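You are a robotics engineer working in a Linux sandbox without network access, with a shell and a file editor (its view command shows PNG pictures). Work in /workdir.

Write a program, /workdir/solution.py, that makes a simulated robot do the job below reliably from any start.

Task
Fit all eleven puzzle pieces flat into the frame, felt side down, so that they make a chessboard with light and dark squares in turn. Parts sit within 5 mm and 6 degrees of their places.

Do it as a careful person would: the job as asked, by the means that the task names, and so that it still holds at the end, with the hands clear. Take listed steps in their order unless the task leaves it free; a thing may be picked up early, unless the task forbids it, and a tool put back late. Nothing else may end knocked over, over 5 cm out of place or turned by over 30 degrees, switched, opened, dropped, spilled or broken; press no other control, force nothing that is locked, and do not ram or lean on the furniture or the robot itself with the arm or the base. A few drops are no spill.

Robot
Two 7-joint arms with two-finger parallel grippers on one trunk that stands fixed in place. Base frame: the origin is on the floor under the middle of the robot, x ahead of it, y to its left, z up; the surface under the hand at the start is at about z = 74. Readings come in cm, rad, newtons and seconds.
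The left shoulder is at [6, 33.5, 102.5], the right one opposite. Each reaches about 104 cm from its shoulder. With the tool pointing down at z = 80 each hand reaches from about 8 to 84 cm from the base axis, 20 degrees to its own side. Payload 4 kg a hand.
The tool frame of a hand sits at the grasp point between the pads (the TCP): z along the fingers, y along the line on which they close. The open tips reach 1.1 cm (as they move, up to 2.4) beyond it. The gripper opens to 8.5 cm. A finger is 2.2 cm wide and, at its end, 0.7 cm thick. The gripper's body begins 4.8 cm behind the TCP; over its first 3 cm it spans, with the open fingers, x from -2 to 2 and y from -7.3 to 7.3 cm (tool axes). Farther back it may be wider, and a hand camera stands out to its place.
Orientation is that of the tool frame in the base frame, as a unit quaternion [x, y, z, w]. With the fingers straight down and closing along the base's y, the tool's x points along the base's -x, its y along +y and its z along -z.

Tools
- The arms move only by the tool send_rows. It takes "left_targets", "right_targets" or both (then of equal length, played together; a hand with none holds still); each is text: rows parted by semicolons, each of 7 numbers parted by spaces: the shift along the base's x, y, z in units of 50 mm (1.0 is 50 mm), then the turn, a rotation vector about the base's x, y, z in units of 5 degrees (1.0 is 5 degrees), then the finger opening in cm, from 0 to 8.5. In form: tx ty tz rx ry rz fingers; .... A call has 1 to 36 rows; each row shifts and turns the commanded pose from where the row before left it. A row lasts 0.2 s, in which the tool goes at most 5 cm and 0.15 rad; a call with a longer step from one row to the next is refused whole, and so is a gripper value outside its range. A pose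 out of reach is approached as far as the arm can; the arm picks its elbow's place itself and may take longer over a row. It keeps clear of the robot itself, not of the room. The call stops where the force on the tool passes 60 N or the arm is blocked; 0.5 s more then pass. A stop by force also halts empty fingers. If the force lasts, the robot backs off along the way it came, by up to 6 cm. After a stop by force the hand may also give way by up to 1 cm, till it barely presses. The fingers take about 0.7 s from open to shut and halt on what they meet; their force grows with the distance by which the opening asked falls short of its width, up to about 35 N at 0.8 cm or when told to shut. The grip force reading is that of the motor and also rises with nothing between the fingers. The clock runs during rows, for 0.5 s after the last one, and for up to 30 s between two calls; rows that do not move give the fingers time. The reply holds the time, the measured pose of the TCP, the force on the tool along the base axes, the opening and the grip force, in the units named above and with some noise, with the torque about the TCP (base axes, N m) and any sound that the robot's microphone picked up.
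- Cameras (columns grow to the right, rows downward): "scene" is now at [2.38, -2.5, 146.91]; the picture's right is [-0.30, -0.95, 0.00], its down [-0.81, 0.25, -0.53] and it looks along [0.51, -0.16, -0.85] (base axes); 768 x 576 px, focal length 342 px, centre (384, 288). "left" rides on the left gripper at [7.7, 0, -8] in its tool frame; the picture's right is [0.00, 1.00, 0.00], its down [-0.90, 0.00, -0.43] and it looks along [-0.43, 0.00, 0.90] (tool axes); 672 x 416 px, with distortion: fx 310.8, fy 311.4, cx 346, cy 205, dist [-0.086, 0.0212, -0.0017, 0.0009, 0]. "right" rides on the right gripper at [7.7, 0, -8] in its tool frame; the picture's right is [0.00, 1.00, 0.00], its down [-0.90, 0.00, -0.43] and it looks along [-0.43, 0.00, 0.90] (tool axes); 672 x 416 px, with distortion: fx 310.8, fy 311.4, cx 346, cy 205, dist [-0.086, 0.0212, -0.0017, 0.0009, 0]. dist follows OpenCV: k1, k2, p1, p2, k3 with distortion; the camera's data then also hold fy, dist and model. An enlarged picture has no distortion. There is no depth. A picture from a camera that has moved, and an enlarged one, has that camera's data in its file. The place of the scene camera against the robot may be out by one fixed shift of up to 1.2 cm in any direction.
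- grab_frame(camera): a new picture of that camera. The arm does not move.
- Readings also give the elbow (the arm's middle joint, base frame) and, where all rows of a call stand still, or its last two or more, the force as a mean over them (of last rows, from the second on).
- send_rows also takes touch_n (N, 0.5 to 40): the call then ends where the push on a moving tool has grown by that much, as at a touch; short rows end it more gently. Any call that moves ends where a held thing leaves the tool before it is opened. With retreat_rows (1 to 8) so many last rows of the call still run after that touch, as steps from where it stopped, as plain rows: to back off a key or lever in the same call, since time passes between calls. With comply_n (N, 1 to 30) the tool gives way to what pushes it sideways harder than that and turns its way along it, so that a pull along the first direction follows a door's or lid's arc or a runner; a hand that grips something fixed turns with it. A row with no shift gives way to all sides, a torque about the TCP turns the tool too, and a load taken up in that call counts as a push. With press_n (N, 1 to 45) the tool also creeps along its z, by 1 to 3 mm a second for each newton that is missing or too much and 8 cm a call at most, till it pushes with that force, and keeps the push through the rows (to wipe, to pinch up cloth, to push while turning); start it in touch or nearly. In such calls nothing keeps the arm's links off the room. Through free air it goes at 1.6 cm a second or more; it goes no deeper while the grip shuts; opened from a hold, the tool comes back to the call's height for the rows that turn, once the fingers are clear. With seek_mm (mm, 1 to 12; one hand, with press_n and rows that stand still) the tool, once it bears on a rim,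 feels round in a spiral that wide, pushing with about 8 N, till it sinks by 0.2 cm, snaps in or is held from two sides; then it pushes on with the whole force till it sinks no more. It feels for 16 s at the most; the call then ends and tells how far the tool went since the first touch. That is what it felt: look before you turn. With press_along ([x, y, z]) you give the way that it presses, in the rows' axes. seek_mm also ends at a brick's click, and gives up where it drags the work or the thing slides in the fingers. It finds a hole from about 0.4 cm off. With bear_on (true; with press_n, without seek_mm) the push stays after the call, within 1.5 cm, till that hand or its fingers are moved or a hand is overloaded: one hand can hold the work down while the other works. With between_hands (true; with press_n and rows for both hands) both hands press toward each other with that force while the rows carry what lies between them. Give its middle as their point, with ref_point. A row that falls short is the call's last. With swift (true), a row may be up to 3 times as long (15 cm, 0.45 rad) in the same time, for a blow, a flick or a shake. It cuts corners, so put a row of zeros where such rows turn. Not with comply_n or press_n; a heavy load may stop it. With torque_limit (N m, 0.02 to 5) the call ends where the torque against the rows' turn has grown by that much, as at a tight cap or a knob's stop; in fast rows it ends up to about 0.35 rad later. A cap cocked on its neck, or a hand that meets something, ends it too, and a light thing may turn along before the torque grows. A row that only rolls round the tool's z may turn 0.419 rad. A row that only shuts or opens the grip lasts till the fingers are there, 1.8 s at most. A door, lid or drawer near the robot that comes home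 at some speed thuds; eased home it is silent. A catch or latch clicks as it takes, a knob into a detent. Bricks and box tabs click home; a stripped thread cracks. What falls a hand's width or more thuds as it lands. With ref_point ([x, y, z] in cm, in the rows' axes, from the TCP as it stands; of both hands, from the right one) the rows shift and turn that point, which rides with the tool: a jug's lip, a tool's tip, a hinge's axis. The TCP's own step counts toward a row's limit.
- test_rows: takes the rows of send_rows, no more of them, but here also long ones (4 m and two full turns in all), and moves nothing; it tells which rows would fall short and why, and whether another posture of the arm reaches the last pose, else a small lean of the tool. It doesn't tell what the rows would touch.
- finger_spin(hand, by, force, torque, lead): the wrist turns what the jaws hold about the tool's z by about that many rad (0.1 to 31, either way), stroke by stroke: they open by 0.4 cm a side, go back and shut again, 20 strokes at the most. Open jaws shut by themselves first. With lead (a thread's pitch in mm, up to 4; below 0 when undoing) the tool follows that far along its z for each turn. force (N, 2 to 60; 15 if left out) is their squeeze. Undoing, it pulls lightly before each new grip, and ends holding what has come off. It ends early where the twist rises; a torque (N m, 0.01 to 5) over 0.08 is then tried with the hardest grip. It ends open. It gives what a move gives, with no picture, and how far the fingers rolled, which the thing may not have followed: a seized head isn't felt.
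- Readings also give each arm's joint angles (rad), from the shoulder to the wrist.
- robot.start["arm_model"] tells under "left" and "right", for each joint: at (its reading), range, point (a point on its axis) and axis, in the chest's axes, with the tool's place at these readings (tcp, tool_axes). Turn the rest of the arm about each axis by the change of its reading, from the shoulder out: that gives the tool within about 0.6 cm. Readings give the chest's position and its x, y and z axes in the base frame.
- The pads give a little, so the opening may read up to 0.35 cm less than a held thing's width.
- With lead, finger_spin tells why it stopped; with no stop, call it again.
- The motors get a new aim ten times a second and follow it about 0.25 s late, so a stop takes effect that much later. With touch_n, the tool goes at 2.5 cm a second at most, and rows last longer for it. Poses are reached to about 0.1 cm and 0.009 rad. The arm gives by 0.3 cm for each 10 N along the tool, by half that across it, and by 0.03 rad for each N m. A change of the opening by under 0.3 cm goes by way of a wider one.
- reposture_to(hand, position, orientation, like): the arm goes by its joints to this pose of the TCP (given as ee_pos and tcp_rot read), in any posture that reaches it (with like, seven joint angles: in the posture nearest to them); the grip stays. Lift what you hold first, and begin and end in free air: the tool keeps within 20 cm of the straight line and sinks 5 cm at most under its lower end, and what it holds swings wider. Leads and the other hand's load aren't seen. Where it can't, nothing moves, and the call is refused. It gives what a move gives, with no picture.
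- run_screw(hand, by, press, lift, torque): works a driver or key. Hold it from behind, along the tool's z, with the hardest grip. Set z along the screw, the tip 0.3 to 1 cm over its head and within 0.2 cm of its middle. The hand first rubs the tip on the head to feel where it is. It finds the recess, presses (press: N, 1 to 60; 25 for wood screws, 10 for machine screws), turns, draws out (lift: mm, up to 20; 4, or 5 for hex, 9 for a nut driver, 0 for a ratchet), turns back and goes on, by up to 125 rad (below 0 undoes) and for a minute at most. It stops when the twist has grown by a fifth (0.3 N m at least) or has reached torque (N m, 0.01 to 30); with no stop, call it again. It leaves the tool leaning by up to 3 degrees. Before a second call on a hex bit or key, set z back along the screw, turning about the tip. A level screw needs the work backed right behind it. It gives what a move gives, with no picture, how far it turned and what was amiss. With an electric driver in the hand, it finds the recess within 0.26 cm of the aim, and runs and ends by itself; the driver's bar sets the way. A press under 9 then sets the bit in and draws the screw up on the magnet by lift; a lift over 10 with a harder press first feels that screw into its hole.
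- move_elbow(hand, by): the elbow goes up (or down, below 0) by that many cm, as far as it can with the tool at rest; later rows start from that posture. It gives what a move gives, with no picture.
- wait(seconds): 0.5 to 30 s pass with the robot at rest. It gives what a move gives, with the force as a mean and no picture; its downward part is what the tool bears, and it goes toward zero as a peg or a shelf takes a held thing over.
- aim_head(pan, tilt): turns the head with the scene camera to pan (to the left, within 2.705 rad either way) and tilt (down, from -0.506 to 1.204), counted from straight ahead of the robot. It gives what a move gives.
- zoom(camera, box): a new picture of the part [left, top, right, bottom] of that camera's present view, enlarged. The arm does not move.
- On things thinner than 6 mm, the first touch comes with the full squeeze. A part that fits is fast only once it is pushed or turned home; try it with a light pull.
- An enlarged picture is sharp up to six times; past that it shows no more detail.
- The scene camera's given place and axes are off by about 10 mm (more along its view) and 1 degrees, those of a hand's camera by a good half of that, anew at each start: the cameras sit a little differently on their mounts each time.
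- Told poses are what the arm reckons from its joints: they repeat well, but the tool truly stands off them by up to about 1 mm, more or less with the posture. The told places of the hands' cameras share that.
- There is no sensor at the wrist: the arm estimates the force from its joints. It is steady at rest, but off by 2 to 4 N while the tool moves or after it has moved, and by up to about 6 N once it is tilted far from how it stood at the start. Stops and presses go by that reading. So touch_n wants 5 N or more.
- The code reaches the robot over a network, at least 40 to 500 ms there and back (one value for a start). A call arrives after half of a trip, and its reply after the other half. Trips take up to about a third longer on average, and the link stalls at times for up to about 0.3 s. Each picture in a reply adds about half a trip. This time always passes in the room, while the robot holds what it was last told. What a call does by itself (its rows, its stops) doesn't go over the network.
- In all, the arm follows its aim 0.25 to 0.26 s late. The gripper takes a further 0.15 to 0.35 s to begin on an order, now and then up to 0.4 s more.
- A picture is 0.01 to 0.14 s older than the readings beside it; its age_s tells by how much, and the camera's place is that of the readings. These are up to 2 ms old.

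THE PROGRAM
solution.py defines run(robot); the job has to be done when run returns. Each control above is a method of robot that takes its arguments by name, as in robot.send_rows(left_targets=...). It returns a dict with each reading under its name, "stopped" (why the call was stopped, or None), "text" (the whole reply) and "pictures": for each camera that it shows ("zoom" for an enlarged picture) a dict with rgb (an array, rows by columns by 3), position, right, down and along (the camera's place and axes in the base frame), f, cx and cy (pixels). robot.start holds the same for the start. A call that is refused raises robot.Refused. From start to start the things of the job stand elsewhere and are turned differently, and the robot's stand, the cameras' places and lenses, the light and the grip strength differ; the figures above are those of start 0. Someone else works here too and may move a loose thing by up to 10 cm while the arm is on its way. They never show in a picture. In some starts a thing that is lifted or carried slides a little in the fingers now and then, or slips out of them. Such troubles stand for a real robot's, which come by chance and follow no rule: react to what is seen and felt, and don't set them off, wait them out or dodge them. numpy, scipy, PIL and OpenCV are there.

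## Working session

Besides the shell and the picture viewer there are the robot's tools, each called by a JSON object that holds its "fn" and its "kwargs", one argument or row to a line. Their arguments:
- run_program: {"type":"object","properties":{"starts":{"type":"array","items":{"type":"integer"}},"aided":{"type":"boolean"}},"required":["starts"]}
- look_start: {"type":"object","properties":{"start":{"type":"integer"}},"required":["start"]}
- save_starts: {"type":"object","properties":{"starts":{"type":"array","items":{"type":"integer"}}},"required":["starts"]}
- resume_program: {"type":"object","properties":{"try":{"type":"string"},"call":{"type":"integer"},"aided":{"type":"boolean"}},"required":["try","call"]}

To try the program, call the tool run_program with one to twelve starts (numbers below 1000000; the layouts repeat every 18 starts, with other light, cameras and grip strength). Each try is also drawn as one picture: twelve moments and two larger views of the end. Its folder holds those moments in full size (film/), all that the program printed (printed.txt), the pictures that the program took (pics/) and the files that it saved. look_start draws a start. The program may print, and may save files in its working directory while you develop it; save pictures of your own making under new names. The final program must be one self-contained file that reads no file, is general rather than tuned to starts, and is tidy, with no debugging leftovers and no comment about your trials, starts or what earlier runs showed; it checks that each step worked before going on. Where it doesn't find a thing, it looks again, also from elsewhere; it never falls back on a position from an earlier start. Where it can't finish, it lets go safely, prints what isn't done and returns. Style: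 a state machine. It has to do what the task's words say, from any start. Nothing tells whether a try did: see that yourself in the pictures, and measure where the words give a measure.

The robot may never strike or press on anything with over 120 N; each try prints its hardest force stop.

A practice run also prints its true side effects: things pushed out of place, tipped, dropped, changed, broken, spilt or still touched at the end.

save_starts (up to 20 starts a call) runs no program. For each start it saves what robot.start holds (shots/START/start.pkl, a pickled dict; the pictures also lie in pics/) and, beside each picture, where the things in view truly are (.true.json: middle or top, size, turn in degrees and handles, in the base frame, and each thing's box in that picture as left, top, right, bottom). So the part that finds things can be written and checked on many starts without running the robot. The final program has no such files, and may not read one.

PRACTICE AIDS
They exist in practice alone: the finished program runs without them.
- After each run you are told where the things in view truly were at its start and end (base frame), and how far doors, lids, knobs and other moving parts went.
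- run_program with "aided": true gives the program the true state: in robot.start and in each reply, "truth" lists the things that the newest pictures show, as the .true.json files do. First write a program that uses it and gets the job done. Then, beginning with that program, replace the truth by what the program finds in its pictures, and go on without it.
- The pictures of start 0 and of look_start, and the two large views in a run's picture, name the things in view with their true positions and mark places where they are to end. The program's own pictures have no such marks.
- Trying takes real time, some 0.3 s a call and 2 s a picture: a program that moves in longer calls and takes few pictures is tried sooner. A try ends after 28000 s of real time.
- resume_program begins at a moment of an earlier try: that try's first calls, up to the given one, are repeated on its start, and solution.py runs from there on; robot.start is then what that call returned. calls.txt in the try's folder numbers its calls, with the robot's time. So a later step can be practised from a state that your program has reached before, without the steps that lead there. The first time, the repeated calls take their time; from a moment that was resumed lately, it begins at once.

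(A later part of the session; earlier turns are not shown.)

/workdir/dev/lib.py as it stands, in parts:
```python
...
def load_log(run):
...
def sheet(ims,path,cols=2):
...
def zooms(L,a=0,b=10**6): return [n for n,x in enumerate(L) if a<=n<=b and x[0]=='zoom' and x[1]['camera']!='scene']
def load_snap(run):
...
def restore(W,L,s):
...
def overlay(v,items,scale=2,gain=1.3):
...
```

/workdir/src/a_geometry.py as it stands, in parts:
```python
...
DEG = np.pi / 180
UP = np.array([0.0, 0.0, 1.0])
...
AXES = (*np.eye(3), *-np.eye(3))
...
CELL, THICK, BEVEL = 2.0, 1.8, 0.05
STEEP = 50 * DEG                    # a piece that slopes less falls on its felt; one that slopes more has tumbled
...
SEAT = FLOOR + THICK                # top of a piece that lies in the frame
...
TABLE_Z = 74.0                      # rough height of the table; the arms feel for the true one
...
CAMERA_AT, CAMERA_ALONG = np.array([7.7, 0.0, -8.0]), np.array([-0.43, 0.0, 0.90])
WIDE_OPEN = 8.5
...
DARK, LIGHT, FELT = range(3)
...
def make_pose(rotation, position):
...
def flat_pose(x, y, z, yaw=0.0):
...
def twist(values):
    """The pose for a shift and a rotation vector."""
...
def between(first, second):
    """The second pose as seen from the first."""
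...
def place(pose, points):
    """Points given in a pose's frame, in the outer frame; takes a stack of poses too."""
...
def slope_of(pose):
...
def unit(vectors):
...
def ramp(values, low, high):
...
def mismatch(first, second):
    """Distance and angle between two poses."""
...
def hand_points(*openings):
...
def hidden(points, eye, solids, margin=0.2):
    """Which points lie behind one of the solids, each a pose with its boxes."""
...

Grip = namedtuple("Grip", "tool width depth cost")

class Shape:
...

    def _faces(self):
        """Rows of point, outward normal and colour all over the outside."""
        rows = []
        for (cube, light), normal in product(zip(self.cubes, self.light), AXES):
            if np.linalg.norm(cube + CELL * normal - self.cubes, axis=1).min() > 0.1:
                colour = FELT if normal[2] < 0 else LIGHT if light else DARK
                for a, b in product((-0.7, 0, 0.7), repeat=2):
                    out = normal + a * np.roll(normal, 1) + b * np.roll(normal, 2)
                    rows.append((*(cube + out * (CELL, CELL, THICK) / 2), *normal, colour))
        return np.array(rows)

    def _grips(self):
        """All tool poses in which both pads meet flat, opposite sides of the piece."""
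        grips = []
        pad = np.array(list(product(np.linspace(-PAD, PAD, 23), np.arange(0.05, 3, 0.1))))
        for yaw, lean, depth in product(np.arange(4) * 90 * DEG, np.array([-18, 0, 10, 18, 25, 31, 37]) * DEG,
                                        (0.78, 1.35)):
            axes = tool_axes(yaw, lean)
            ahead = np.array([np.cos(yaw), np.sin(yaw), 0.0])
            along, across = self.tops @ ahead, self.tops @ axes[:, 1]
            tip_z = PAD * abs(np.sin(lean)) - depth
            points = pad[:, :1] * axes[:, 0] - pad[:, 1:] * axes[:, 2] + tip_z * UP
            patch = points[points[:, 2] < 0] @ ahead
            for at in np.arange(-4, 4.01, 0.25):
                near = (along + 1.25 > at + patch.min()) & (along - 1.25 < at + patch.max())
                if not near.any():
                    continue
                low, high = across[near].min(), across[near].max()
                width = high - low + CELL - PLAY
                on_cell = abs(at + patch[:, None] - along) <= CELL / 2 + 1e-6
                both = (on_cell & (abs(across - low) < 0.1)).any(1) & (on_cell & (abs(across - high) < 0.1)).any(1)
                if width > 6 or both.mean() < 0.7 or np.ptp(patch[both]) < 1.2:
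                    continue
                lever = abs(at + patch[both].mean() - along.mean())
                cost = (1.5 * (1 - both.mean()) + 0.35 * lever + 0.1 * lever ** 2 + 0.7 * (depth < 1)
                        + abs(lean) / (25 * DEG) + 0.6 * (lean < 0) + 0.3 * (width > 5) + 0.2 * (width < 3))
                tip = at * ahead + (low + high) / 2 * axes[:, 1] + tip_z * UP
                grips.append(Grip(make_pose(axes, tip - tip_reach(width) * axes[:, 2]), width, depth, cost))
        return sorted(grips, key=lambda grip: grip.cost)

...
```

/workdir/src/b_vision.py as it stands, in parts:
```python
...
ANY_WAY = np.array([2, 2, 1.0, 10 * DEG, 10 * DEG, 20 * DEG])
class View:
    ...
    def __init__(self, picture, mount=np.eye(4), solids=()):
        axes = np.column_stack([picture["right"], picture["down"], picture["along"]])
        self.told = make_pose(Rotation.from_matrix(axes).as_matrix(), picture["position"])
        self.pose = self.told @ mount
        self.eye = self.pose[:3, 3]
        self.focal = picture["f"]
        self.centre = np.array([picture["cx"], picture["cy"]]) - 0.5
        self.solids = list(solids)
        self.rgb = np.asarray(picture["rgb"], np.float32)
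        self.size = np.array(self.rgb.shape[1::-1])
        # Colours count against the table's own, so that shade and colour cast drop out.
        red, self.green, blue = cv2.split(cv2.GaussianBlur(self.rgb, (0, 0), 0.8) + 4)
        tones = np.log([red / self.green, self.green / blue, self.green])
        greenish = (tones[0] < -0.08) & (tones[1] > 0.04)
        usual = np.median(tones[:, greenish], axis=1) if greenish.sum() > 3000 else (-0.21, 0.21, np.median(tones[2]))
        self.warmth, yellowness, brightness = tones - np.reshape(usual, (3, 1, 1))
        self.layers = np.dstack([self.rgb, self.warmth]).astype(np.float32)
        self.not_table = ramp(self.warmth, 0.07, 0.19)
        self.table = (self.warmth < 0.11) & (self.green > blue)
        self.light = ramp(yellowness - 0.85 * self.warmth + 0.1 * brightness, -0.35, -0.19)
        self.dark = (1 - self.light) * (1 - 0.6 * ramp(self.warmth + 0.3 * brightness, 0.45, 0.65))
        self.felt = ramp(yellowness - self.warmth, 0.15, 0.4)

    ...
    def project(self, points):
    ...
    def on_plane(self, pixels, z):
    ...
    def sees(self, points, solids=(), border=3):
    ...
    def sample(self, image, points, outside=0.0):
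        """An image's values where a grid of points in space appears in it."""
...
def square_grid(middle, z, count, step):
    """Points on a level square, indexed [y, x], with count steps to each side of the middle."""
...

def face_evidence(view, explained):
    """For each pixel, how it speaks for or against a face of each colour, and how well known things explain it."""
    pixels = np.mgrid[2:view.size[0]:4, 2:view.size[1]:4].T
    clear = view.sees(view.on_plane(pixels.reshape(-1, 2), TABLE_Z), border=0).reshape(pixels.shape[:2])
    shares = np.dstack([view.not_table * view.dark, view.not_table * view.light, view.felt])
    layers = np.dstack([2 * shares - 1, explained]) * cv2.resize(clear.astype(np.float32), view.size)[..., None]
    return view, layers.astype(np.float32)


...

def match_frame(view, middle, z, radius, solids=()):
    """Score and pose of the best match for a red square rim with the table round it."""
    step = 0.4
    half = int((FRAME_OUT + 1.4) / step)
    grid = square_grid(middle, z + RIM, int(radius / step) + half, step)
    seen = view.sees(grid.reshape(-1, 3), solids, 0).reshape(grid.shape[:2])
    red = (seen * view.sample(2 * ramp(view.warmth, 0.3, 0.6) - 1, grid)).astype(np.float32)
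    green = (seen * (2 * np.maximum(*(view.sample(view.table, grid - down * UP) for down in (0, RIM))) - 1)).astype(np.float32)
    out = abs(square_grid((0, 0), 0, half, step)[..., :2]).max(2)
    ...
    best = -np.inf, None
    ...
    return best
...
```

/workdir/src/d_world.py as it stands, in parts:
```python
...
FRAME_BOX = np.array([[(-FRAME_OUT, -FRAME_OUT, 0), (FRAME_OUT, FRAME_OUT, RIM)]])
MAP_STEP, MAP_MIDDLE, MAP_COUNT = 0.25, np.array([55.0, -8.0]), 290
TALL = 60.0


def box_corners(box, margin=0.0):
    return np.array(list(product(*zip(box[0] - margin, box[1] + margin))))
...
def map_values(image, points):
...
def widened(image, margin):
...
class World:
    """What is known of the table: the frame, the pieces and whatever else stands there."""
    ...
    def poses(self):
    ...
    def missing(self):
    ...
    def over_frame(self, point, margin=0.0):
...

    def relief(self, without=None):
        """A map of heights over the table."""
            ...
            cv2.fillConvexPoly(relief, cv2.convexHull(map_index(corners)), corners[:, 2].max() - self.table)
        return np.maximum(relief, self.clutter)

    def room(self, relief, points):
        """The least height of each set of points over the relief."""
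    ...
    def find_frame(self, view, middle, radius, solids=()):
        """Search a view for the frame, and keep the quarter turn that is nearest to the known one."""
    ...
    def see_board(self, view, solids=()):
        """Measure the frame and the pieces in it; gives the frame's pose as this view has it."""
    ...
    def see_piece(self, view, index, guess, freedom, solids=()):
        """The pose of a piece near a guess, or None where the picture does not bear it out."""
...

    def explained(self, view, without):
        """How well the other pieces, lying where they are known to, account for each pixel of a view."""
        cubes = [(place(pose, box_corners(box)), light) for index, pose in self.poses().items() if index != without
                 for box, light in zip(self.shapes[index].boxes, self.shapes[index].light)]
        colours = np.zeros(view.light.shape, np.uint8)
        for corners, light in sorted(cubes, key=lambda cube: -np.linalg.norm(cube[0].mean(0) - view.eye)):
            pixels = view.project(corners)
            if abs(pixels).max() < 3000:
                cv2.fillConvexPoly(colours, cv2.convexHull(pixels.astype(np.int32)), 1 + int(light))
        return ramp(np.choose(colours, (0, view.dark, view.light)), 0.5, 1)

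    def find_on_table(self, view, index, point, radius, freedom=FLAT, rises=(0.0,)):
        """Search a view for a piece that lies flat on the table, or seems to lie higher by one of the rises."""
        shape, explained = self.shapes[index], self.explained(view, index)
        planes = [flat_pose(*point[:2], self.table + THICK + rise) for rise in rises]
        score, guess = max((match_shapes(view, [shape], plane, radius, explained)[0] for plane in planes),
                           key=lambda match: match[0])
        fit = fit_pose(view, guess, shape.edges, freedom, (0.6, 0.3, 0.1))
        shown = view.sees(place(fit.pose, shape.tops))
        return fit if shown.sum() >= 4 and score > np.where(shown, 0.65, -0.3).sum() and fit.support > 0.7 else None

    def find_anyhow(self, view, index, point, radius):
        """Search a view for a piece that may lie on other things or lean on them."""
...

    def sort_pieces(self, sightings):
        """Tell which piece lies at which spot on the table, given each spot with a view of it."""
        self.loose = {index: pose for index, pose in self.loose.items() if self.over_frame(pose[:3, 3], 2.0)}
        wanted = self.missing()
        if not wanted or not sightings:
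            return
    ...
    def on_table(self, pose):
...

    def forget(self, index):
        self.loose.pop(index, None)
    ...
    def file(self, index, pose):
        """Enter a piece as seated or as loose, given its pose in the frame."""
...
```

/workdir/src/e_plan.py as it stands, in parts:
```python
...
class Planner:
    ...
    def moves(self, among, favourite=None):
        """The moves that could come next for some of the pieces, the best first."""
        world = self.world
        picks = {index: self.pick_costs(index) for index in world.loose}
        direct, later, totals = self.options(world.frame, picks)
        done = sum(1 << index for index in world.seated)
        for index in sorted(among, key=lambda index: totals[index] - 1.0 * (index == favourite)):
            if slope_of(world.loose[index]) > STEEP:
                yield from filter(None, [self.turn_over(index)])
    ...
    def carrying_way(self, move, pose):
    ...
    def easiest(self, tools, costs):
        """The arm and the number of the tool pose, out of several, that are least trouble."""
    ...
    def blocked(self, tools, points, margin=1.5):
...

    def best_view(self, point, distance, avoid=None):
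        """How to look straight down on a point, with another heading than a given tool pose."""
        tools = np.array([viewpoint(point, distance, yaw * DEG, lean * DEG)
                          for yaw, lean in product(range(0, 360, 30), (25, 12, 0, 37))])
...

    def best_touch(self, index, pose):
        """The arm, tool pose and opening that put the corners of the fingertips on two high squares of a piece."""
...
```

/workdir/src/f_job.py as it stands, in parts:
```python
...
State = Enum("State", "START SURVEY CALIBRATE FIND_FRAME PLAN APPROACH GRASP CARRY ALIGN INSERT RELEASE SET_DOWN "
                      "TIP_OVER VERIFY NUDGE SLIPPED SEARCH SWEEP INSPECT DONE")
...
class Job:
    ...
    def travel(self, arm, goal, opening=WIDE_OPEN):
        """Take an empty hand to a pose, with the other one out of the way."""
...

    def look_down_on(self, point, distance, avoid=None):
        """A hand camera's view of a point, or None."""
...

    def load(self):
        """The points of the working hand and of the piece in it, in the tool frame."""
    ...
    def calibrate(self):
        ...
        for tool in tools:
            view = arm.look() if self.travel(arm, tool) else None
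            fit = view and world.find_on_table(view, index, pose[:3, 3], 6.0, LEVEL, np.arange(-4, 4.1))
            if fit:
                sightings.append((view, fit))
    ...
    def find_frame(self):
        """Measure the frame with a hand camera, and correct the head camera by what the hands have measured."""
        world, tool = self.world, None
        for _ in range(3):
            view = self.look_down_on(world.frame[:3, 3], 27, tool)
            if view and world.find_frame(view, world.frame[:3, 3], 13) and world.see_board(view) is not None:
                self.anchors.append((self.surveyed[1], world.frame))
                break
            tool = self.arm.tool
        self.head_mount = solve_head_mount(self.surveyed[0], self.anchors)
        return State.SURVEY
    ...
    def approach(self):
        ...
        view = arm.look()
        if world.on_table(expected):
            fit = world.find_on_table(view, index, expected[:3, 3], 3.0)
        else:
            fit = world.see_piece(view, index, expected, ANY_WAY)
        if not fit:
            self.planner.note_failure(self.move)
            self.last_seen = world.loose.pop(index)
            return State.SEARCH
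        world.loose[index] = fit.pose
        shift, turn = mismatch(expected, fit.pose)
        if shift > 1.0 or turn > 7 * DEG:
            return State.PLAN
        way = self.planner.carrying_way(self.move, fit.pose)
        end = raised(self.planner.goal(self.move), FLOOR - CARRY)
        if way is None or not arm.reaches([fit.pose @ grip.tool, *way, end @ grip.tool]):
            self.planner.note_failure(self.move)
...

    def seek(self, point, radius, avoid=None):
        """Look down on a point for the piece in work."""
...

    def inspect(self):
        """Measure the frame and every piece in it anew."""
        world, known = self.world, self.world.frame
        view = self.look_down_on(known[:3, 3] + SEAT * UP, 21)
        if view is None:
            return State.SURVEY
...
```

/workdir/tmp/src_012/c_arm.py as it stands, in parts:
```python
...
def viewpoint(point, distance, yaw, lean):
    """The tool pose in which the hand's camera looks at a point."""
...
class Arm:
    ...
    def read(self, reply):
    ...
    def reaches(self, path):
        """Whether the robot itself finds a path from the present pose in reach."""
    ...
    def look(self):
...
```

View /workdir/tmp/a.png

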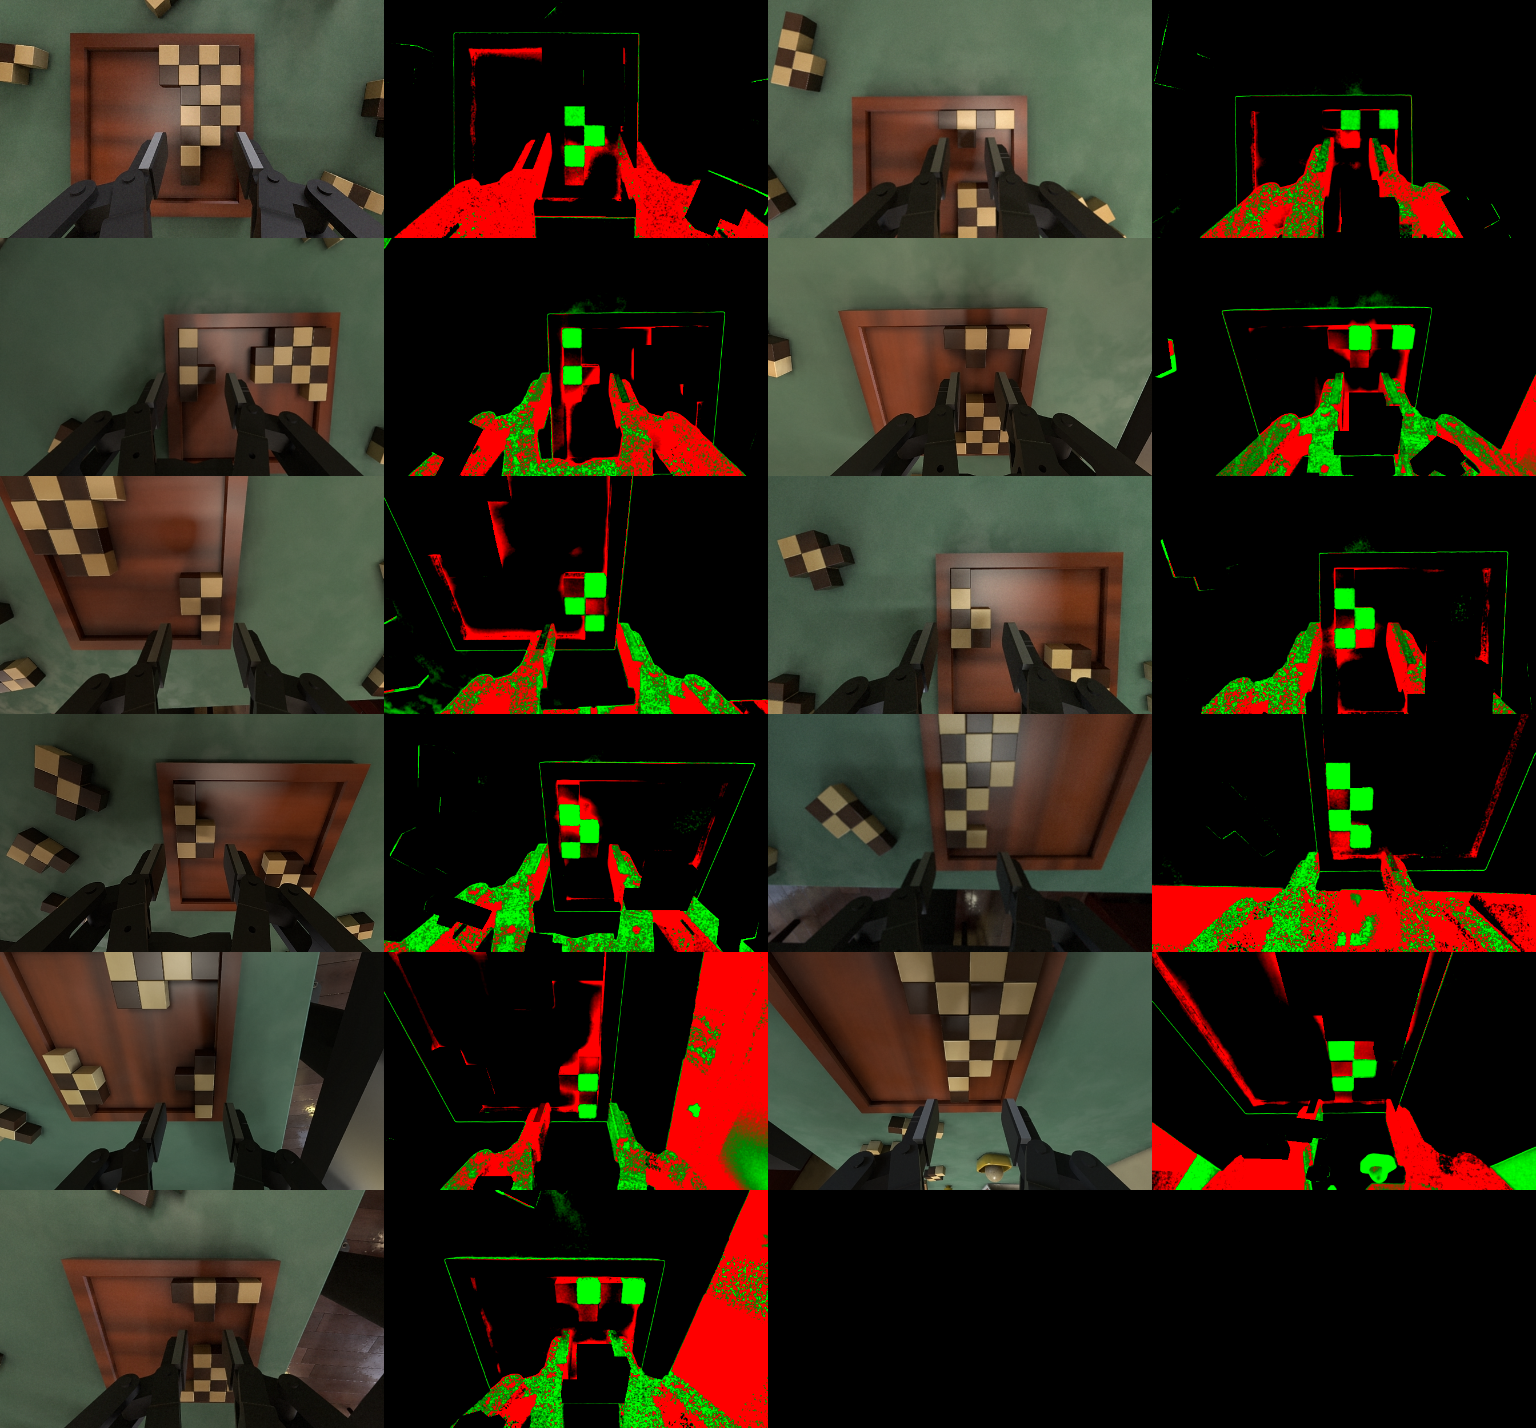

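```bash
cd /workdir; python - <<'E'
def sub(path, old, new):
    s=open(path).read(); assert s.count(old)==1,(path,old,s.count(old)); open(path,'w').write(s.replace(old,new))
def cut(path,a,b,new=''):
    s=open(path).read(); i=s.index(a); k=s.index(b,i); open(path,'w').write(s[:i]+new+s[k:])
G,V,D,P,J='src/a_geometry.py','src/b_vision.py','src/d_world.py','src/e_plan.py','src/f_job.py'
sub(V,'''        red, self.green, blue = cv2.split(cv2.GaussianBlur(self.rgb, (0, 0), 0.8) + 4)
        tones = np.log([red / self.green,''','''        self.red, self.green, blue = cv2.split(cv2.GaussianBlur(self.rgb, (0, 0), 0.8) + 4)
        tones = np.log([self.red / self.green,''')
sub(V,"self.felt = ramp(yellowness - self.warmth, 0.15, 0.4)","self.felt = ramp(yellowness - self.warmth, 0.12, 0.3)")
cut(V,'def face_evidence','def match_frame','''class Evidence:
    """What several views say about the faces of a piece, whichever way it lies."""

    def __init__(self, shape, views, explained):
        self.shape, self.views, self.layers = shape, views, []
        for view, known in zip(views, explained):
            pixels = np.mgrid[2:view.size[0]:4, 2:view.size[1]:4].T
            clear = view.sees(view.on_plane(pixels.reshape(-1, 2), TABLE_Z), border=0).reshape(pixels.shape[:2])
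            clear = cv2.resize(clear.astype(np.float32), view.size)
            colours = view.not_table * view.dark, view.not_table * view.light, view.felt
            self.layers.append((np.dstack([*colours, known, np.ones_like(known)]) * clear[..., None]).astype(np.float32))

    def news(self, grid):
        """How far the views that show each point agree that something unknown is there."""
        values = sum(view.sample(layers, grid) for view, layers in zip(self.views, self.layers))
        return np.maximum(2 * values[..., :3].sum(2) - values[..., 3] - values[..., 4], 0) / np.maximum(values[..., 4], 1)

    def weigh(self, pose, shifts=np.zeros((1, 3))):
        """For each shift of a pose: its score, and by colour the areas in cm2 that are borne out and that are in view."""
        faces, sums = self.shape.faces, np.zeros((len(shifts), 3, 5))
        points, normals = place(pose, faces[:, :3]), faces[:, 3:6] @ pose[:3, :3].T
        for view, layers in zip(self.views, self.layers):
            eye = view.eye - shifts.mean(0)
            areas = CELL ** 2 / 9 * np.sum(unit(eye - points) * normals, axis=1) / len(self.views)
            front = np.flatnonzero(areas > 0)
            front = front[~hidden(points[front], eye, [(pose, self.shape.boxes)], -0.02)]
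            by_colour = areas[front] * (faces[front, 6] == [[DARK], [LIGHT], [FELT]])
            sums += by_colour @ view.sample(layers, points[front] + shifts[:, None])
        borne_out, known, shown = np.einsum("ncc->nc", sums[..., :3]), sums[..., 3], sums[..., 4]
        return np.sum(2 * borne_out - shown - known, axis=1), borne_out, shown

    def bears_out(self, pose):
        """Whether each colour shows where a pose has it, and is more than known things."""
        (score,), (borne_out,), (shown,) = self.weigh(pose)
        return np.all(borne_out > 0.65 * shown - 0.3) and score > 0.2 * shown.sum() and borne_out[[LIGHT, FELT]].sum() > 2


''')
cut(D,'    def explained(','    def find_on_table','''    def explained(self, view, without):
        """How well the frame and the other pieces, lying where they are known to, account for each pixel of a view."""
        cubes = [(place(pose, box_corners(box)), 1 + light) for index, pose in self.poses().items() if index != without
                 for box, light in zip(self.shapes[index].boxes, self.shapes[index].light)]
        cubes.sort(key=lambda cube: -np.linalg.norm(cube[0].mean(0) - view.eye))
        labels = np.zeros(view.light.shape, np.uint8)
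        for corners, label in [(place(self.frame, box_corners(FRAME_BOX[0])), 3), *cubes]:
            pixels = view.project(corners)
            if abs(pixels).max() < 3000:
                cv2.fillConvexPoly(labels, cv2.convexHull(pixels.astype(np.int32)), int(label))
        bare = (labels == 3) * (1 - view.light) * (view.warmth > 0.35)
        usual = cv2.blur(view.red * bare, (151, 151)) / np.maximum(cv2.blur(bare, (151, 151)), 1e-3)
        frame = view.dark * ramp(view.red / np.maximum(usual, 1), 0.6, 0.85)       # a dark square is duller than the frame
        return ramp(np.choose(labels, (0, view.dark, view.light, frame)), 0.5, 1)

    def evidence(self, views, index):
        return Evidence(self.shapes[index], views, [self.explained(view, index) for view in views])

''')
cut(D,'    def find_anyhow(','    def sort_pieces','''    def find_anyhow(self, views, index, point, radius):
        """Search views for a piece that may lie on other things, lean on them or have tumbled."""
        shape, evidence = self.shapes[index], self.evidence(views, index)
        ground = cv2.erode(self.relief(index, clutter=False), np.ones((3, 3), np.uint8))
        outside, middle = np.r_[shape.corners, shape.faces[::2, :3]], shape.cubes.mean(0)
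        grid = square_grid(point, self.table + SEAT, int(radius / 0.7), 0.7)
        news = cv2.blur(evidence.news(grid), (5, 5)) * map_values(self.table_top, grid)
        spots = grid[news >= np.sort(news, axis=None)[-200]]

        def best_place(*angles):
            pose = make_pose(Rotation.from_euler("ZXZ", angles, degrees=True).as_matrix(), spots.mean(0)) @ flat_pose(*-middle)
            shifts = spots - spots.mean(0)
            shifts[:, 2] = -self.room(ground, place(pose, shape.corners) + shifts[:, None])
            scores = evidence.weigh(pose, shifts)[0]
            return scores.max(), flat_pose(*shifts[scores.argmax()]) @ pose

        def refined(guess):
            def pose_for(values):
                return guess @ flat_pose(*middle) @ twist(values * np.repeat((0.3, 5 * DEG), 3)) @ flat_pose(*-middle)

            def cost(values):
                """A piece rests on something, and as low as it can."""
                pose = pose_for(values)
                afloat, height = self.room(ground, place(pose, outside)), place(pose, middle[None])[0, 2]
                return (2 if afloat > 0 else 30) * afloat ** 2 + height - evidence.weigh(pose)[0][0]

            fit = minimize(cost, np.zeros(6), method="Nelder-Mead", options={"initial_simplex": np.eye(7, 6), "maxfev": 250})
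            return fit.fun, pose_for(fit.x)

        guesses = []
        for slope, rolls in TUMBLES:
            places = [best_place(yaw, slope, 360 * k / rolls) for yaw, k in product(range(0, 360, 15), range(rolls))]
            guesses += sorted(places, key=lambda item: -item[0])[:1 + rolls // 4]
        guesses.sort(key=lambda item: -item[0])
        fits = [refined(guess) for _, guess in guesses[:12]]
        _, pose = min(fits, key=lambda item: item[0])
        self.debug = pose, evidence.weigh(pose), sorted((round(float(TABLE_Z - f), 1), int(slope_of(p) / DEG)) for f, p in fits)[::-1]
        if not evidence.bears_out(pose):
            return None
        if slope_of(pose) > STEEP:
            return pose
        fits = [fit for view in views if (fit := self.see_piece(view, index, pose, ANY_WAY))]
        return max(fits, key=lambda fit: fit.support * len(fit.marks.points)).pose if fits else None

''')
sub(D,'''TALL = 60.0
''','''TALL = 60.0
# The slopes in degrees at which a lost piece is sought, each with the number of its rolls.
TUMBLES = ((0, 1), (18, 8), (38, 8), (63, 12), (90, 24), (120, 8), (155, 8), (180, 1))
''')
sub(D,'''    def relief(self, without=None):''','''    def relief(self, without=None, clutter=True):''')
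sub(D,'''        return np.maximum(relief, self.clutter)''','''        return np.maximum(relief, self.clutter * clutter)''')
sub(D,'''        self.loose = {index: pose for index, pose in self.loose.items() if self.over_frame(pose[:3, 3], 2.0)}
        wanted = self.missing()
''','''        wanted = self.missing() + [index for index, pose in self.loose.items() if self.on_table(pose)]
''')
cut(P,'    def best_view','    def best_touch','''    def best_view(self, point, distance, others=()):
        """How to look down on a point: straight, or from another side than some other views."""
        tools = np.array([viewpoint(point, distance, yaw * DEG, lean * DEG)
                          for yaw, lean in product(range(0, 360, 30), (25, 12, 0, 37, 50))])
        costs = self.blocked(tools, hand_points(WIDE_OPEN)) + 2 * abs(tools[:, 2, 0] - np.sin(25 * DEG))
        for view in others:
            costs += 6 * (1 - ramp(np.linalg.norm(place(tools, CAMERA_AT[None])[:, 0] - view.eye, axis=1), 0, 14))
        arm, number = self.easiest(tools, costs)
        return arm, tools[number]

''')
sub(J,'''distance, avoid=None):
        """A hand camera's view of a point, or None."""
        arm, tool = self.planner.best_view(point, distance, avoid)''','''distance, others=()):
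        """A hand camera's view of a point, or None."""
        arm, tool = self.planner.best_view(point, distance, others)''')
sub(J,'''        world, tool = self.world, None
        for _ in range(3):
            view = self.look_down_on(world.frame[:3, 3], 27, tool)
            if view and world.find_frame(view, world.frame[:3, 3], 13) and world.see_board(view) is not None:
                self.anchors.append((self.surveyed[1], world.frame))
                break
            tool = self.arm.tool
''','''        world = self.world
        for view in self.look_round(world.frame[:3, 3], 27, 3):
            if world.find_frame(view, world.frame[:3, 3], 13) and world.see_board(view) is not None:
                self.anchors.append((self.surveyed[1], world.frame))
                break
''')
cut(J,'    def look_down_on','    def load(','''    def look_round(self, point, distance, count):
        """Views of a point by the hand cameras, one at a time: from straight above, and then from other sides."""
        tried = []
        for _ in range(count):
            arm, tool = self.planner.best_view(point, distance, tried)
            tried.append(tool)
            if self.travel(arm, tool):
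                yield arm.look()

''')
sub(P,'''        """How to look down on a point: straight, or from another side than some other views."""''','''        """How to look down on a point: straight, or from another side than in some other tool poses."""''')
sub(P,'''        for view in others:
            costs += 6 * (1 - ramp(np.linalg.norm(place(tools, CAMERA_AT[None])[:, 0] - view.eye, axis=1), 0, 14))
''','''        for other in others:
            costs += 6 * (1 - ramp(np.linalg.norm((tools - other) @ np.r_[CAMERA_AT, 1], axis=1), 0, 14))
''')
sub(J,'''        view = self.look_down_on(known[:3, 3] + SEAT * UP, 21)
''','''        view = next(self.look_round(known[:3, 3] + SEAT * UP, 21, 3), None)
''')
cut(J,'    def seek(','    def inspect(','''    def seek(self, point, radius):
        """Look for the piece in work round a point, from four sides unless it is seen to lie flat on the table."""
        world, index, views = self.world, self.index, []
        for view in self.look_round(point, 23, 4):
            if not views and world.over_frame(point, 8):
                world.see_board(view)
            views.append(view)
            fit = world.find_on_table(view, index, point, radius)
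            if fit and world.lies_free(index, fit.pose) and world.evidence(views, index).bears_out(fit.pose):
                world.loose[index] = fit.pose
                return True
        pose = world.find_anyhow(views, index, point, radius) if views else None
        if pose is not None:
            world.file(index, between(world.frame, pose))
        return pose is not None

    def search(self):
        """Look round where the piece was last seen, and then all over the table."""
        return State.PLAN if self.seek(np.r_[self.last_seen[:2, 3], self.world.table + THICK], 12) else State.SURVEY

    def sweep(self):
        """Go over the frame and the table with the hand cameras for a piece that the head camera does not show."""
        world = self.world
        grid = square_grid(MAP_MIDDLE, world.table + THICK, 2, 22).reshape(-1, 3)
        points = sorted(grid[map_values(world.table_top, grid)], key=lambda point: np.linalg.norm(point - world.frame[:3, 3]))
        if any(self.seek(point, 13) for point in [world.frame[:3, 3] + SEAT * UP, *points]):
            return State.SURVEY         # the head camera may have taken the piece for clutter
        self.swept.add((self.index, bool(world.loose)))
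        return State.PLAN

''')
sub(D,'''    def forget(self''','''    def lies_free(self, index, pose):
        """Whether a pose keeps a piece out of the frame's wood and out of the other pieces."""
        relief = widened(self.relief(index, clutter=False), 0.25)
        return self.room(relief, place(pose, self.shapes[index].corners)) > -0.3

    def forget(self''')
sub(J,'''        if world.on_table(expected):
            fit = world.find_on_table(view, index, expected[:3, 3], 3.0)
        else:
            fit = world.see_piece(view, index, expected, ANY_WAY)
        if not fit:
''','''        pose = world.see_again(view, index)
        if pose is None:
''')
sub(J,'''        view = arm.look()
        pose = world.see_again(view, index)
''','''        pose = world.see_again(arm.look(), index)
''')
sub(J,'''        world.loose[index] = fit.pose
        shift, turn = mismatch(expected, fit.pose)''','''        world.loose[index] = pose
        shift, turn = mismatch(expected, pose)''')
sub(J,"self.planner.carrying_way(self.move, fit.pose)","self.planner.carrying_way(self.move, pose)")
sub(J,"arm.reaches([fit.pose @ grip.tool,","arm.reaches([pose @ grip.tool,")
sub(D,'''    def sort_pieces''','''    def see_again(self, view, index):
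        """The pose of a loose piece in a new view, or None where it is no longer there."""
        pose = self.loose[index]
        if slope_of(pose) > STEEP:
            return pose if self.evidence([view], index).bears_out(pose) else None
        if self.on_table(pose):
            fit = self.find_on_table(view, index, pose[:3, 3], 3.0)
        else:
            fit = self.see_piece(view, index, pose, ANY_WAY)
        return fit.pose if fit else None

    def sort_pieces''')
E
cat > dev/t_tumbled.py <<'E'
exec(open('/workdir/dev/t_any.py').read())
import ast
ims=[]
def show(v,q,sh):
    pts=place(q,sh.faces[:,:3]); nr=sh.faces[:,3:6]@q[:3,:3].T; fr=((v.eye-pts)*nr).sum(1)>0; fr&=~hidden(pts,v.eye,[(q,sh.boxes)],-.02)
    im=overlay(v,[(pts[fr&(sh.faces[:,6]==k)],c) for k,c in enumerate([(0,0,255),(255,0,0),(0,255,255)])])
    x,y=(2*v.project(q[None,:3,3])[0]).astype(int); x,y=np.clip(x,130,1214),np.clip(y,130,702); return im[y-130:y+130,x-130:x+130]
def trial(W,vs,i,point,label,truth):
    flat=[W.find_on_table(v,i,point,12) for v in vs]
    flat=''.join('-' if not f else 'F' if W.lies_free(i,f.pose) and W.evidence(vs[:k+1],i).bears_out(f.pose) else 'f' for k,f in enumerate(flat))
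    t0=time.time(); p=W.find_anyhow(vs,i,point,12); t0=time.time()-t0
    q,(sc,b,s),f=W.debug; q=q if p is None else p
    print(label,i,flat,'ok' if p is not None else 'NO',place(q,np.array([[0,0,-.9]]))[0].round(1),'s%.0f'%(slope_of(q)/DEG),'|',truth,'%.1f'%sc[0],b[0].round(1),s[0].round(1),f[:3],'%.0fs'%t0,flush=True)
    ims.append(show(vs[0],q,W.shapes[i])); return p
if __name__=='__main__' and sys.argv[1:]:
  for run in sys.argv[1:]:
    L=load_log(run); S,_,top=load_snap(run); W=World(); W.table_top=top
    for line in open(f'runs/{run}/dev_log.txt'):
        if line.startswith('VIEWS'):
            _,i,n,t=line.split(' ',3); i,n,t=int(i),int(n),ast.literal_eval(t)
            zs=zooms(L,0,n)[-2:]; vs=[restore(W,L,S[z]) for z in zs]; W.forget(i)
            trial(W,vs,i,np.r_[S[zs[0]]['last_seen'][:2,3],W.table+THICK],run[-1],t and (t[0]['centre'],t[0]['tilt']))
  sheet(ims,'tmp/a.png',6)
E
python dev/t_tumbled.py 013_start0 013_start3
```

```text
0 8 -- ok [71.5 19.7 74.9] s179 | ([71.2, 20.2, 74.9], 180) 15.4 [ 0.   0.2 19.6] [ 0.   0.2 23.9] [(14.5, 179), (13.7, 177), (5.7, 158)] 6s
0 3 -- NO [48.2  4.4 74.8] s180 | ([48.0, 4.4, 74.9], 180) 16.9 [ 0.   1.2 18.2] [ 1.2  1.2 19.4] [(15.9, 179), (14.4, 176), (10.8, 177)] 5s
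0 9 -- ok [ 71.  -30.5  76.3] s89 | ([71.1, -30.5, 76.2], 90) 10.6 [5.  6.7 0. ] [5.9 6.8 0.1] [(7.8, 89), (7.6, 91), (7.6, 90)] 6s
0 0 -- ok [37.6 -9.5 76. ] s91 | ([37.6, -9.5, 76.0], 90) 14.2 [7.9 7.1 0. ] [7.9 8.  0. ] [(12.5, 90), (12.4, 91), (12.1, 89)] 6s
0 1 -- ok [ 67.3 -45.5  74.8] s180 | ([67.8, -45.9, 74.9], 180) 12.7 [ 0.   0.  18.4] [ 0.4  0.  23.7] [(11.7, 179), (5.2, 154), (1.7, 106)] 23s
0 4 -- ok [72.8  0.1 78. ] s85 | ([72.9, 0.4, 78.0], 90) 7.8 [3.9 4.7 0. ] [4.6 4.7 0. ] [(4.4, 84), (4.0, 86), (3.1, 84)] 25s
0 5 -- ok [ 60.4 -10.1  75.9] s158 | ([60.4, -10.1, 75.9], 159) 18.0 [ 2.6  0.  16.8] [ 2.7  0.  17.8] [(16.1, 157), (16.0, 157), (14.7, 153)] 5s
0 7 -- ok [ 56.9 -57.7  76.2] s89 | ([56.9, -57.7, 76.2], 90) 11.0 [5.1 6.8 0. ] [5.9 6.9 0. ] [(8.1, 89), (8.1, 88), (4.3, 99)] 6s
0 10 FF ok [ 46.7 -24.7  74.9] s3 | ([46.8, -24.7, 74.9], 0) 22.9 [12.5 11.6  0. ] [12.6 12.7  0. ] [(21.7, 7), (21.7, 7), (21.7, 6)] 6s
0 6 -- ok [55.8 15.1 74.9] s179 | ([56.0, 15.7, 74.9], 180) 14.9 [ 0.   0.  19.5] [ 0.5  0.  23.7] [(14.0, 179), (14.0, 178), (13.2, 172)] 6s
0 2 FF ok [ 71.5 -16.9  75. ] s1 | ([71.5, -16.9, 74.9], 0) 25.5 [ 7.7 18.2  0. ] [ 7.7 18.6  0. ] [(24.3, 13), (24.1, 12), (23.4, 7)] 6s
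3 3 -- NO [54.6  4.8 74.8] s179 | ([54.7, 4.9, 74.9], 180) 18.1 [ 0.   1.3 18.7] [ 1.3  1.3 19.4] [(17.2, 179), (13.4, 173), (12.0, 174)] 6s
3 10 FF ok [59.6  7.3 75. ] s3 | ([59.6, 7.2, 74.9], 0) 24.2 [12.2 12.3  0. ] [12.4 12.4  0. ] [(23.2, 6), (23.1, 5), (22.9, 8)] 6s
3 0 -- NO [ 53.7 -29.9  74.8] s180 | [] 16.8 [ 0.2  1.7 19. ] [ 1.9  2.1 21. ] [(15.9, 179), (15.5, 178), (15.4, 177)] 6s
3 7 -- ok [ 84.3 -41.5  74.8] s180 | ([84.3, -41.6, 74.9], 180) 23.4 [ 0.   0.6 23.4] [ 0.4  0.6 23.6] [(22.5, 179), (22.2, 177), (14.4, 174)] 24s
3 9 -- ok [43.  10.2 77.2] s89 | ([43.0, 10.0, 77.0], 90) 12.0 [4.  8.2 0. ] [4.  8.4 0. ] [(9.2, 89), (9.2, 89), (9.2, 89)] 6s
3 5 -- NO [ 29.6 -12.   77.5] s102 | ([41.1, -12.6, 76.0], 90) 10.5 [12.7  0.4  0. ] [12.8  2.9  0. ] [(7.4, 102), (7.2, 48), (7.1, 108)] 5s
3 8 F- ok [58.   6.9 75.2] s1 | ([56.8, 21.6, 77.0], 90) 16.3 [ 7.1 12.2  0. ] [ 8.3 14.1  0. ] [(15.0, 8), (12.9, 10), (10.1, 87)] 6s
3 2 FF ok [66.4 -9.2 75. ] s1 | ([66.4, -9.3, 74.9], 0) 25.8 [ 7.7 18.4  0. ] [ 7.7 18.7  0. ] [(24.5, 18), (24.4, 18), (24.4, 18)] 7s
3 1 -- ok [ 81.6 -29.7  74.8] s177 | ([81.6, -29.6, 74.9], 180) 21.8 [ 0.   0.2 22.9] [ 0.4  0.2 23.7] [(19.5, 177), (14.0, 179), (13.8, 179)] 7s
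3 6 FF ok [69.6 29.3 75.2] s3 | ([69.7, 29.3, 74.9], 0) 23.9 [15.9  8.   0. ] [15.9  8.   0. ] [(23.0, 0), (23.0, 0), (23.0, 0)] 7s
```

```bash
cd /workdir; python - <<'E'
def sub(path, old, new):
    s=open(path).read(); assert s.count(old)==1,(path,old,s.count(old)); open(path,'w').write(s.replace(old,new))
def cut(path,a,b,new=''):
    s=open(path).read(); i=s.index(a); k=s.index(b,i); open(path,'w').write(s[:i]+new+s[k:])
G,V,D,P,J='src/a_geometry.py','src/b_vision.py','src/d_world.py','src/e_plan.py','src/f_job.py'
cut(G,'    def _faces','    def _grips','''    def _faces(self):
        """Points all over the outside, with the outward normal, the colour and the cube of each."""
        rows = []
        for (number, cube), normal in product(enumerate(self.cubes), AXES):
            if np.linalg.norm(cube + CELL * normal - self.cubes, axis=1).min() > 0.1:
                colour = FELT if normal[2] < 0 else LIGHT if self.light[number] else DARK
                for a, b in product((-0.72, 0, 0.72), repeat=2):
                    out = normal + a * np.roll(normal, 1) + b * np.roll(normal, 2)
                    rows.append((cube + out * (CELL, CELL, THICK) / 2, normal, colour, number))
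        return Faces(*map(np.array, zip(*rows)))

''')
sub(G,'''Grip = namedtuple(''','''Faces = namedtuple("Faces", "points normals colours cubes")
Grip = namedtuple(''')
cut(V,'class Evidence','def match_frame','''class Evidence:
    """What several views say about the faces of a piece, whichever way it lies.

    Each view comes with a map of what known things explain in it, and a map of where it counts at all.
    """
    KNOWN, CLEAR = 3, 4                 # the layers after those of the colours

    def __init__(self, shape, views, maps):
        self.shape, self.views, self.layers = shape, views, []
        for view, (known, clear) in zip(views, maps):
            felt = cv2.morphologyEx(view.felt, cv2.MORPH_CLOSE, np.ones((9, 9), np.uint8))      # wood shows between its patches
            layers = np.dstack([view.not_table * view.dark, view.not_table * view.light, felt, known, np.ones_like(known)])
            self.layers.append(cv2.GaussianBlur((layers * clear[..., None]).astype(np.float32), (0, 0), 1.2))

    def news(self, grid):
        """How far the views that show each point agree that something unknown is there."""
        sums = sum(view.sample(layers, grid) for view, layers in zip(self.views, self.layers))
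        known, clear = sums[..., self.KNOWN], sums[..., self.CLEAR]
        return np.maximum(sums[..., :self.KNOWN].sum(2) - known, 0) / np.maximum(clear, 1)

    def weigh(self, pose, shifts=np.zeros((1, 3))):
        """For each shift of a pose: its score, and for each cube the area that is borne out and the area in view."""
        faces, sums = self.shape.faces, 0
        points, normals = place(pose, faces.points), faces.normals @ pose[:3, :3].T
        for view, layers in zip(self.views, self.layers):
            eye = view.eye - shifts.mean(0)
            areas = CELL ** 2 / 9 * np.sum(unit(eye - points) * normals, axis=1) / len(self.views)
            front = np.flatnonzero(areas > 0)
            front = front[~hidden(points[front], eye, [(pose, self.shape.boxes)], -0.02)]
            values = view.sample(layers, points[front] + shifts[:, None])
            values = np.array([values[:, np.arange(len(front)), faces.colours[front]], values[..., self.KNOWN], values[..., self.CLEAR]])
            sums = sums + values @ (areas[front, None] * np.eye(len(self.shape.cubes))[faces.cubes[front]])
        borne_out, known, shown = sums
        return np.sum(2 * borne_out - shown - known, axis=1), borne_out, shown

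    def bears_out(self, pose):
        """Whether each cube shows where a pose has it, and the whole is more than known things."""
        (score,), (borne_out,), (shown,) = self.weigh(pose)
        return np.all(borne_out > 0.6 * shown - 0.4) and score > max(0.2 * shown.sum(), 3)


''')
cut(D,'    def evidence(','    def find_on_table','''    def clear(self, view):
        """Where a view shows the table, or things on it, past the hand."""
        pixels = np.mgrid[2:view.size[0]:4, 2:view.size[1]:4].T
        points = view.on_plane(pixels.reshape(-1, 2), self.table)
        clear = view.sees(points, border=0) & map_values(self.table_top, points)
        return cv2.resize(clear.reshape(pixels.shape[:2]).astype(np.float32), view.size)

    def evidence(self, views, index):
        return Evidence(self.shapes[index], views, [(self.explained(view, index), self.clear(view)) for view in views])

''')
sub(D,"shape.faces[::2, :3]","shape.faces.points[::2]")
s=open('dev/t_tumbled.py').read().replace('sh.faces[:,:3]','sh.faces.points').replace('sh.faces[:,3:6]','sh.faces.normals').replace('sh.faces[:,6]','sh.faces.colours').replace("b[0].round(1),s[0].round(1)","'/%.1f'%s.sum(),'slack %.1f'%(b-.6*s+.4).min()"); open('dev/t_tumbled.py','w').write(s)
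E
python dev/t_tumbled.py 013_start0 013_start3
```

```text
0 8 -- ok [71.3 20.3 74.8] s180 | ([71.2, 20.2, 74.9], 180) 15.1 /24.0 slack 0.8 [(14.0, 179), (13.3, 170), (13.2, 169)] 6s
0 3 -- ok [48.1  4.5 74.8] s180 | ([48.0, 4.4, 74.9], 180) 12.3 /21.9 slack 0.8 [(11.2, 179), (11.1, 178), (11.0, 178)] 6s
0 9 -- ok [ 70.7 -30.2  77.1] s91 | ([71.1, -30.5, 76.2], 90) 9.5 /12.1 slack 0.3 [(6.6, 90), (6.6, 90), (6.6, 90)] 7s
0 0 -- ok [37.7 -9.5 76.1] s91 | ([37.6, -9.5, 76.0], 90) 13.3 /15.9 slack 0.4 [(11.5, 91), (8.5, 89), (1.6, 80)] 7s
0 1 -- ok [ 67.8 -46.   74.8] s180 | ([67.8, -45.9, 74.9], 180) 13.4 /24.1 slack 0.4 [(12.2, 179), (12.0, 179), (11.9, 179)] 6s
0 4 -- ok [72.8 -0.1 78.1] s83 | ([72.9, 0.4, 78.0], 90) 7.2 /9.2 slack 0.3 [(3.8, 83), (3.8, 83), (3.8, 83)] 7s
0 5 -- ok [ 60.4 -10.2  76. ] s154 | ([60.4, -10.1, 75.9], 159) 14.4 /20.4 slack 1.3 [(12.3, 154), (12.2, 154), (12.0, 156)] 6s
0 7 -- ok [ 56.9 -57.7  76.2] s90 | ([56.9, -57.7, 76.2], 90) 9.4 /12.8 slack 0.2 [(6.5, 89), (6.5, 89), (4.1, 107)] 7s
0 10 FF ok [ 46.7 -24.6  74.8] s4 | ([46.8, -24.7, 74.9], 0) 21.5 /24.4 slack 1.5 [(20.5, 2), (20.5, 2), (20.5, 1)] 7s
0 6 -- ok [56.  15.7 74.8] s180 | ([56.0, 15.7, 74.9], 180) 17.8 /24.2 slack 1.1 [(16.6, 179), (16.6, 179), (16.5, 179)] 6s
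0 2 FF ok [ 71.5 -16.9  75. ] s1 | ([71.5, -16.9, 74.9], 0) 24.1 /25.5 slack 1.9 [(22.9, 10), (22.9, 10), (22.9, 10)] 7s
3 3 -- ok [54.6  4.8 74.8] s178 | ([54.7, 4.9, 74.9], 180) 12.5 /22.0 slack 0.9 [(11.4, 178), (11.4, 178), (11.2, 178)] 6s
3 10 FF ok [59.6  7.3 74.9] s3 | ([59.6, 7.2, 74.9], 0) 22.9 /23.9 slack 1.9 [(22.1, 0), (22.1, 0), (22.0, 1)] 6s
3 0 -- ok [ 54.3 -29.8  74.9] s177 | [] 15.8 /26.1 slack 0.5 [(14.7, 178), (14.7, 177), (14.4, 175)] 7s
3 7 -- ok [ 84.3 -41.5  74.8] s180 | ([84.3, -41.6, 74.9], 180) 17.2 /24.6 slack 0.9 [(16.2, 179), (15.8, 179), (15.7, 179)] 6s
3 9 -- ok [42.9 10.1 77. ] s90 | ([43.0, 10.0, 77.0], 90) 11.2 /12.2 slack 0.4 [(8.5, 89), (8.5, 89), (8.5, 89)] 6s
3 5 -- ok [ 40.8 -12.8  76. ] s87 | ([41.1, -12.6, 76.0], 90) 10.5 /11.9 slack 0.4 [(8.7, 87), (8.7, 87), (8.7, 87)] 5s
3 8 f- NO [58.1  6.8 75.2] s7 | ([56.8, 21.6, 77.0], 90) 14.6 /22.6 slack -0.4 [(13.4, 8), (13.4, 6), (13.4, 4)] 6s
3 2 FF ok [66.4 -9.3 74.9] s1 | ([66.4, -9.3, 74.9], 0) 24.4 /25.9 slack 1.8 [(23.1, 15), (23.1, 15), (23.1, 14)] 6s
3 1 -- ok [ 81.6 -29.6  74.8] s180 | ([81.6, -29.6, 74.9], 180) 15.3 /24.4 slack 0.9 [(14.2, 179), (14.2, 179), (14.1, 179)] 6s
3 6 FF ok [69.6 29.3 75.2] s3 | ([69.7, 29.3, 74.9], 0) 22.9 /23.9 slack 1.8 [(22.1, 0), (22.1, 0), (22.1, 0)] 6s
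```

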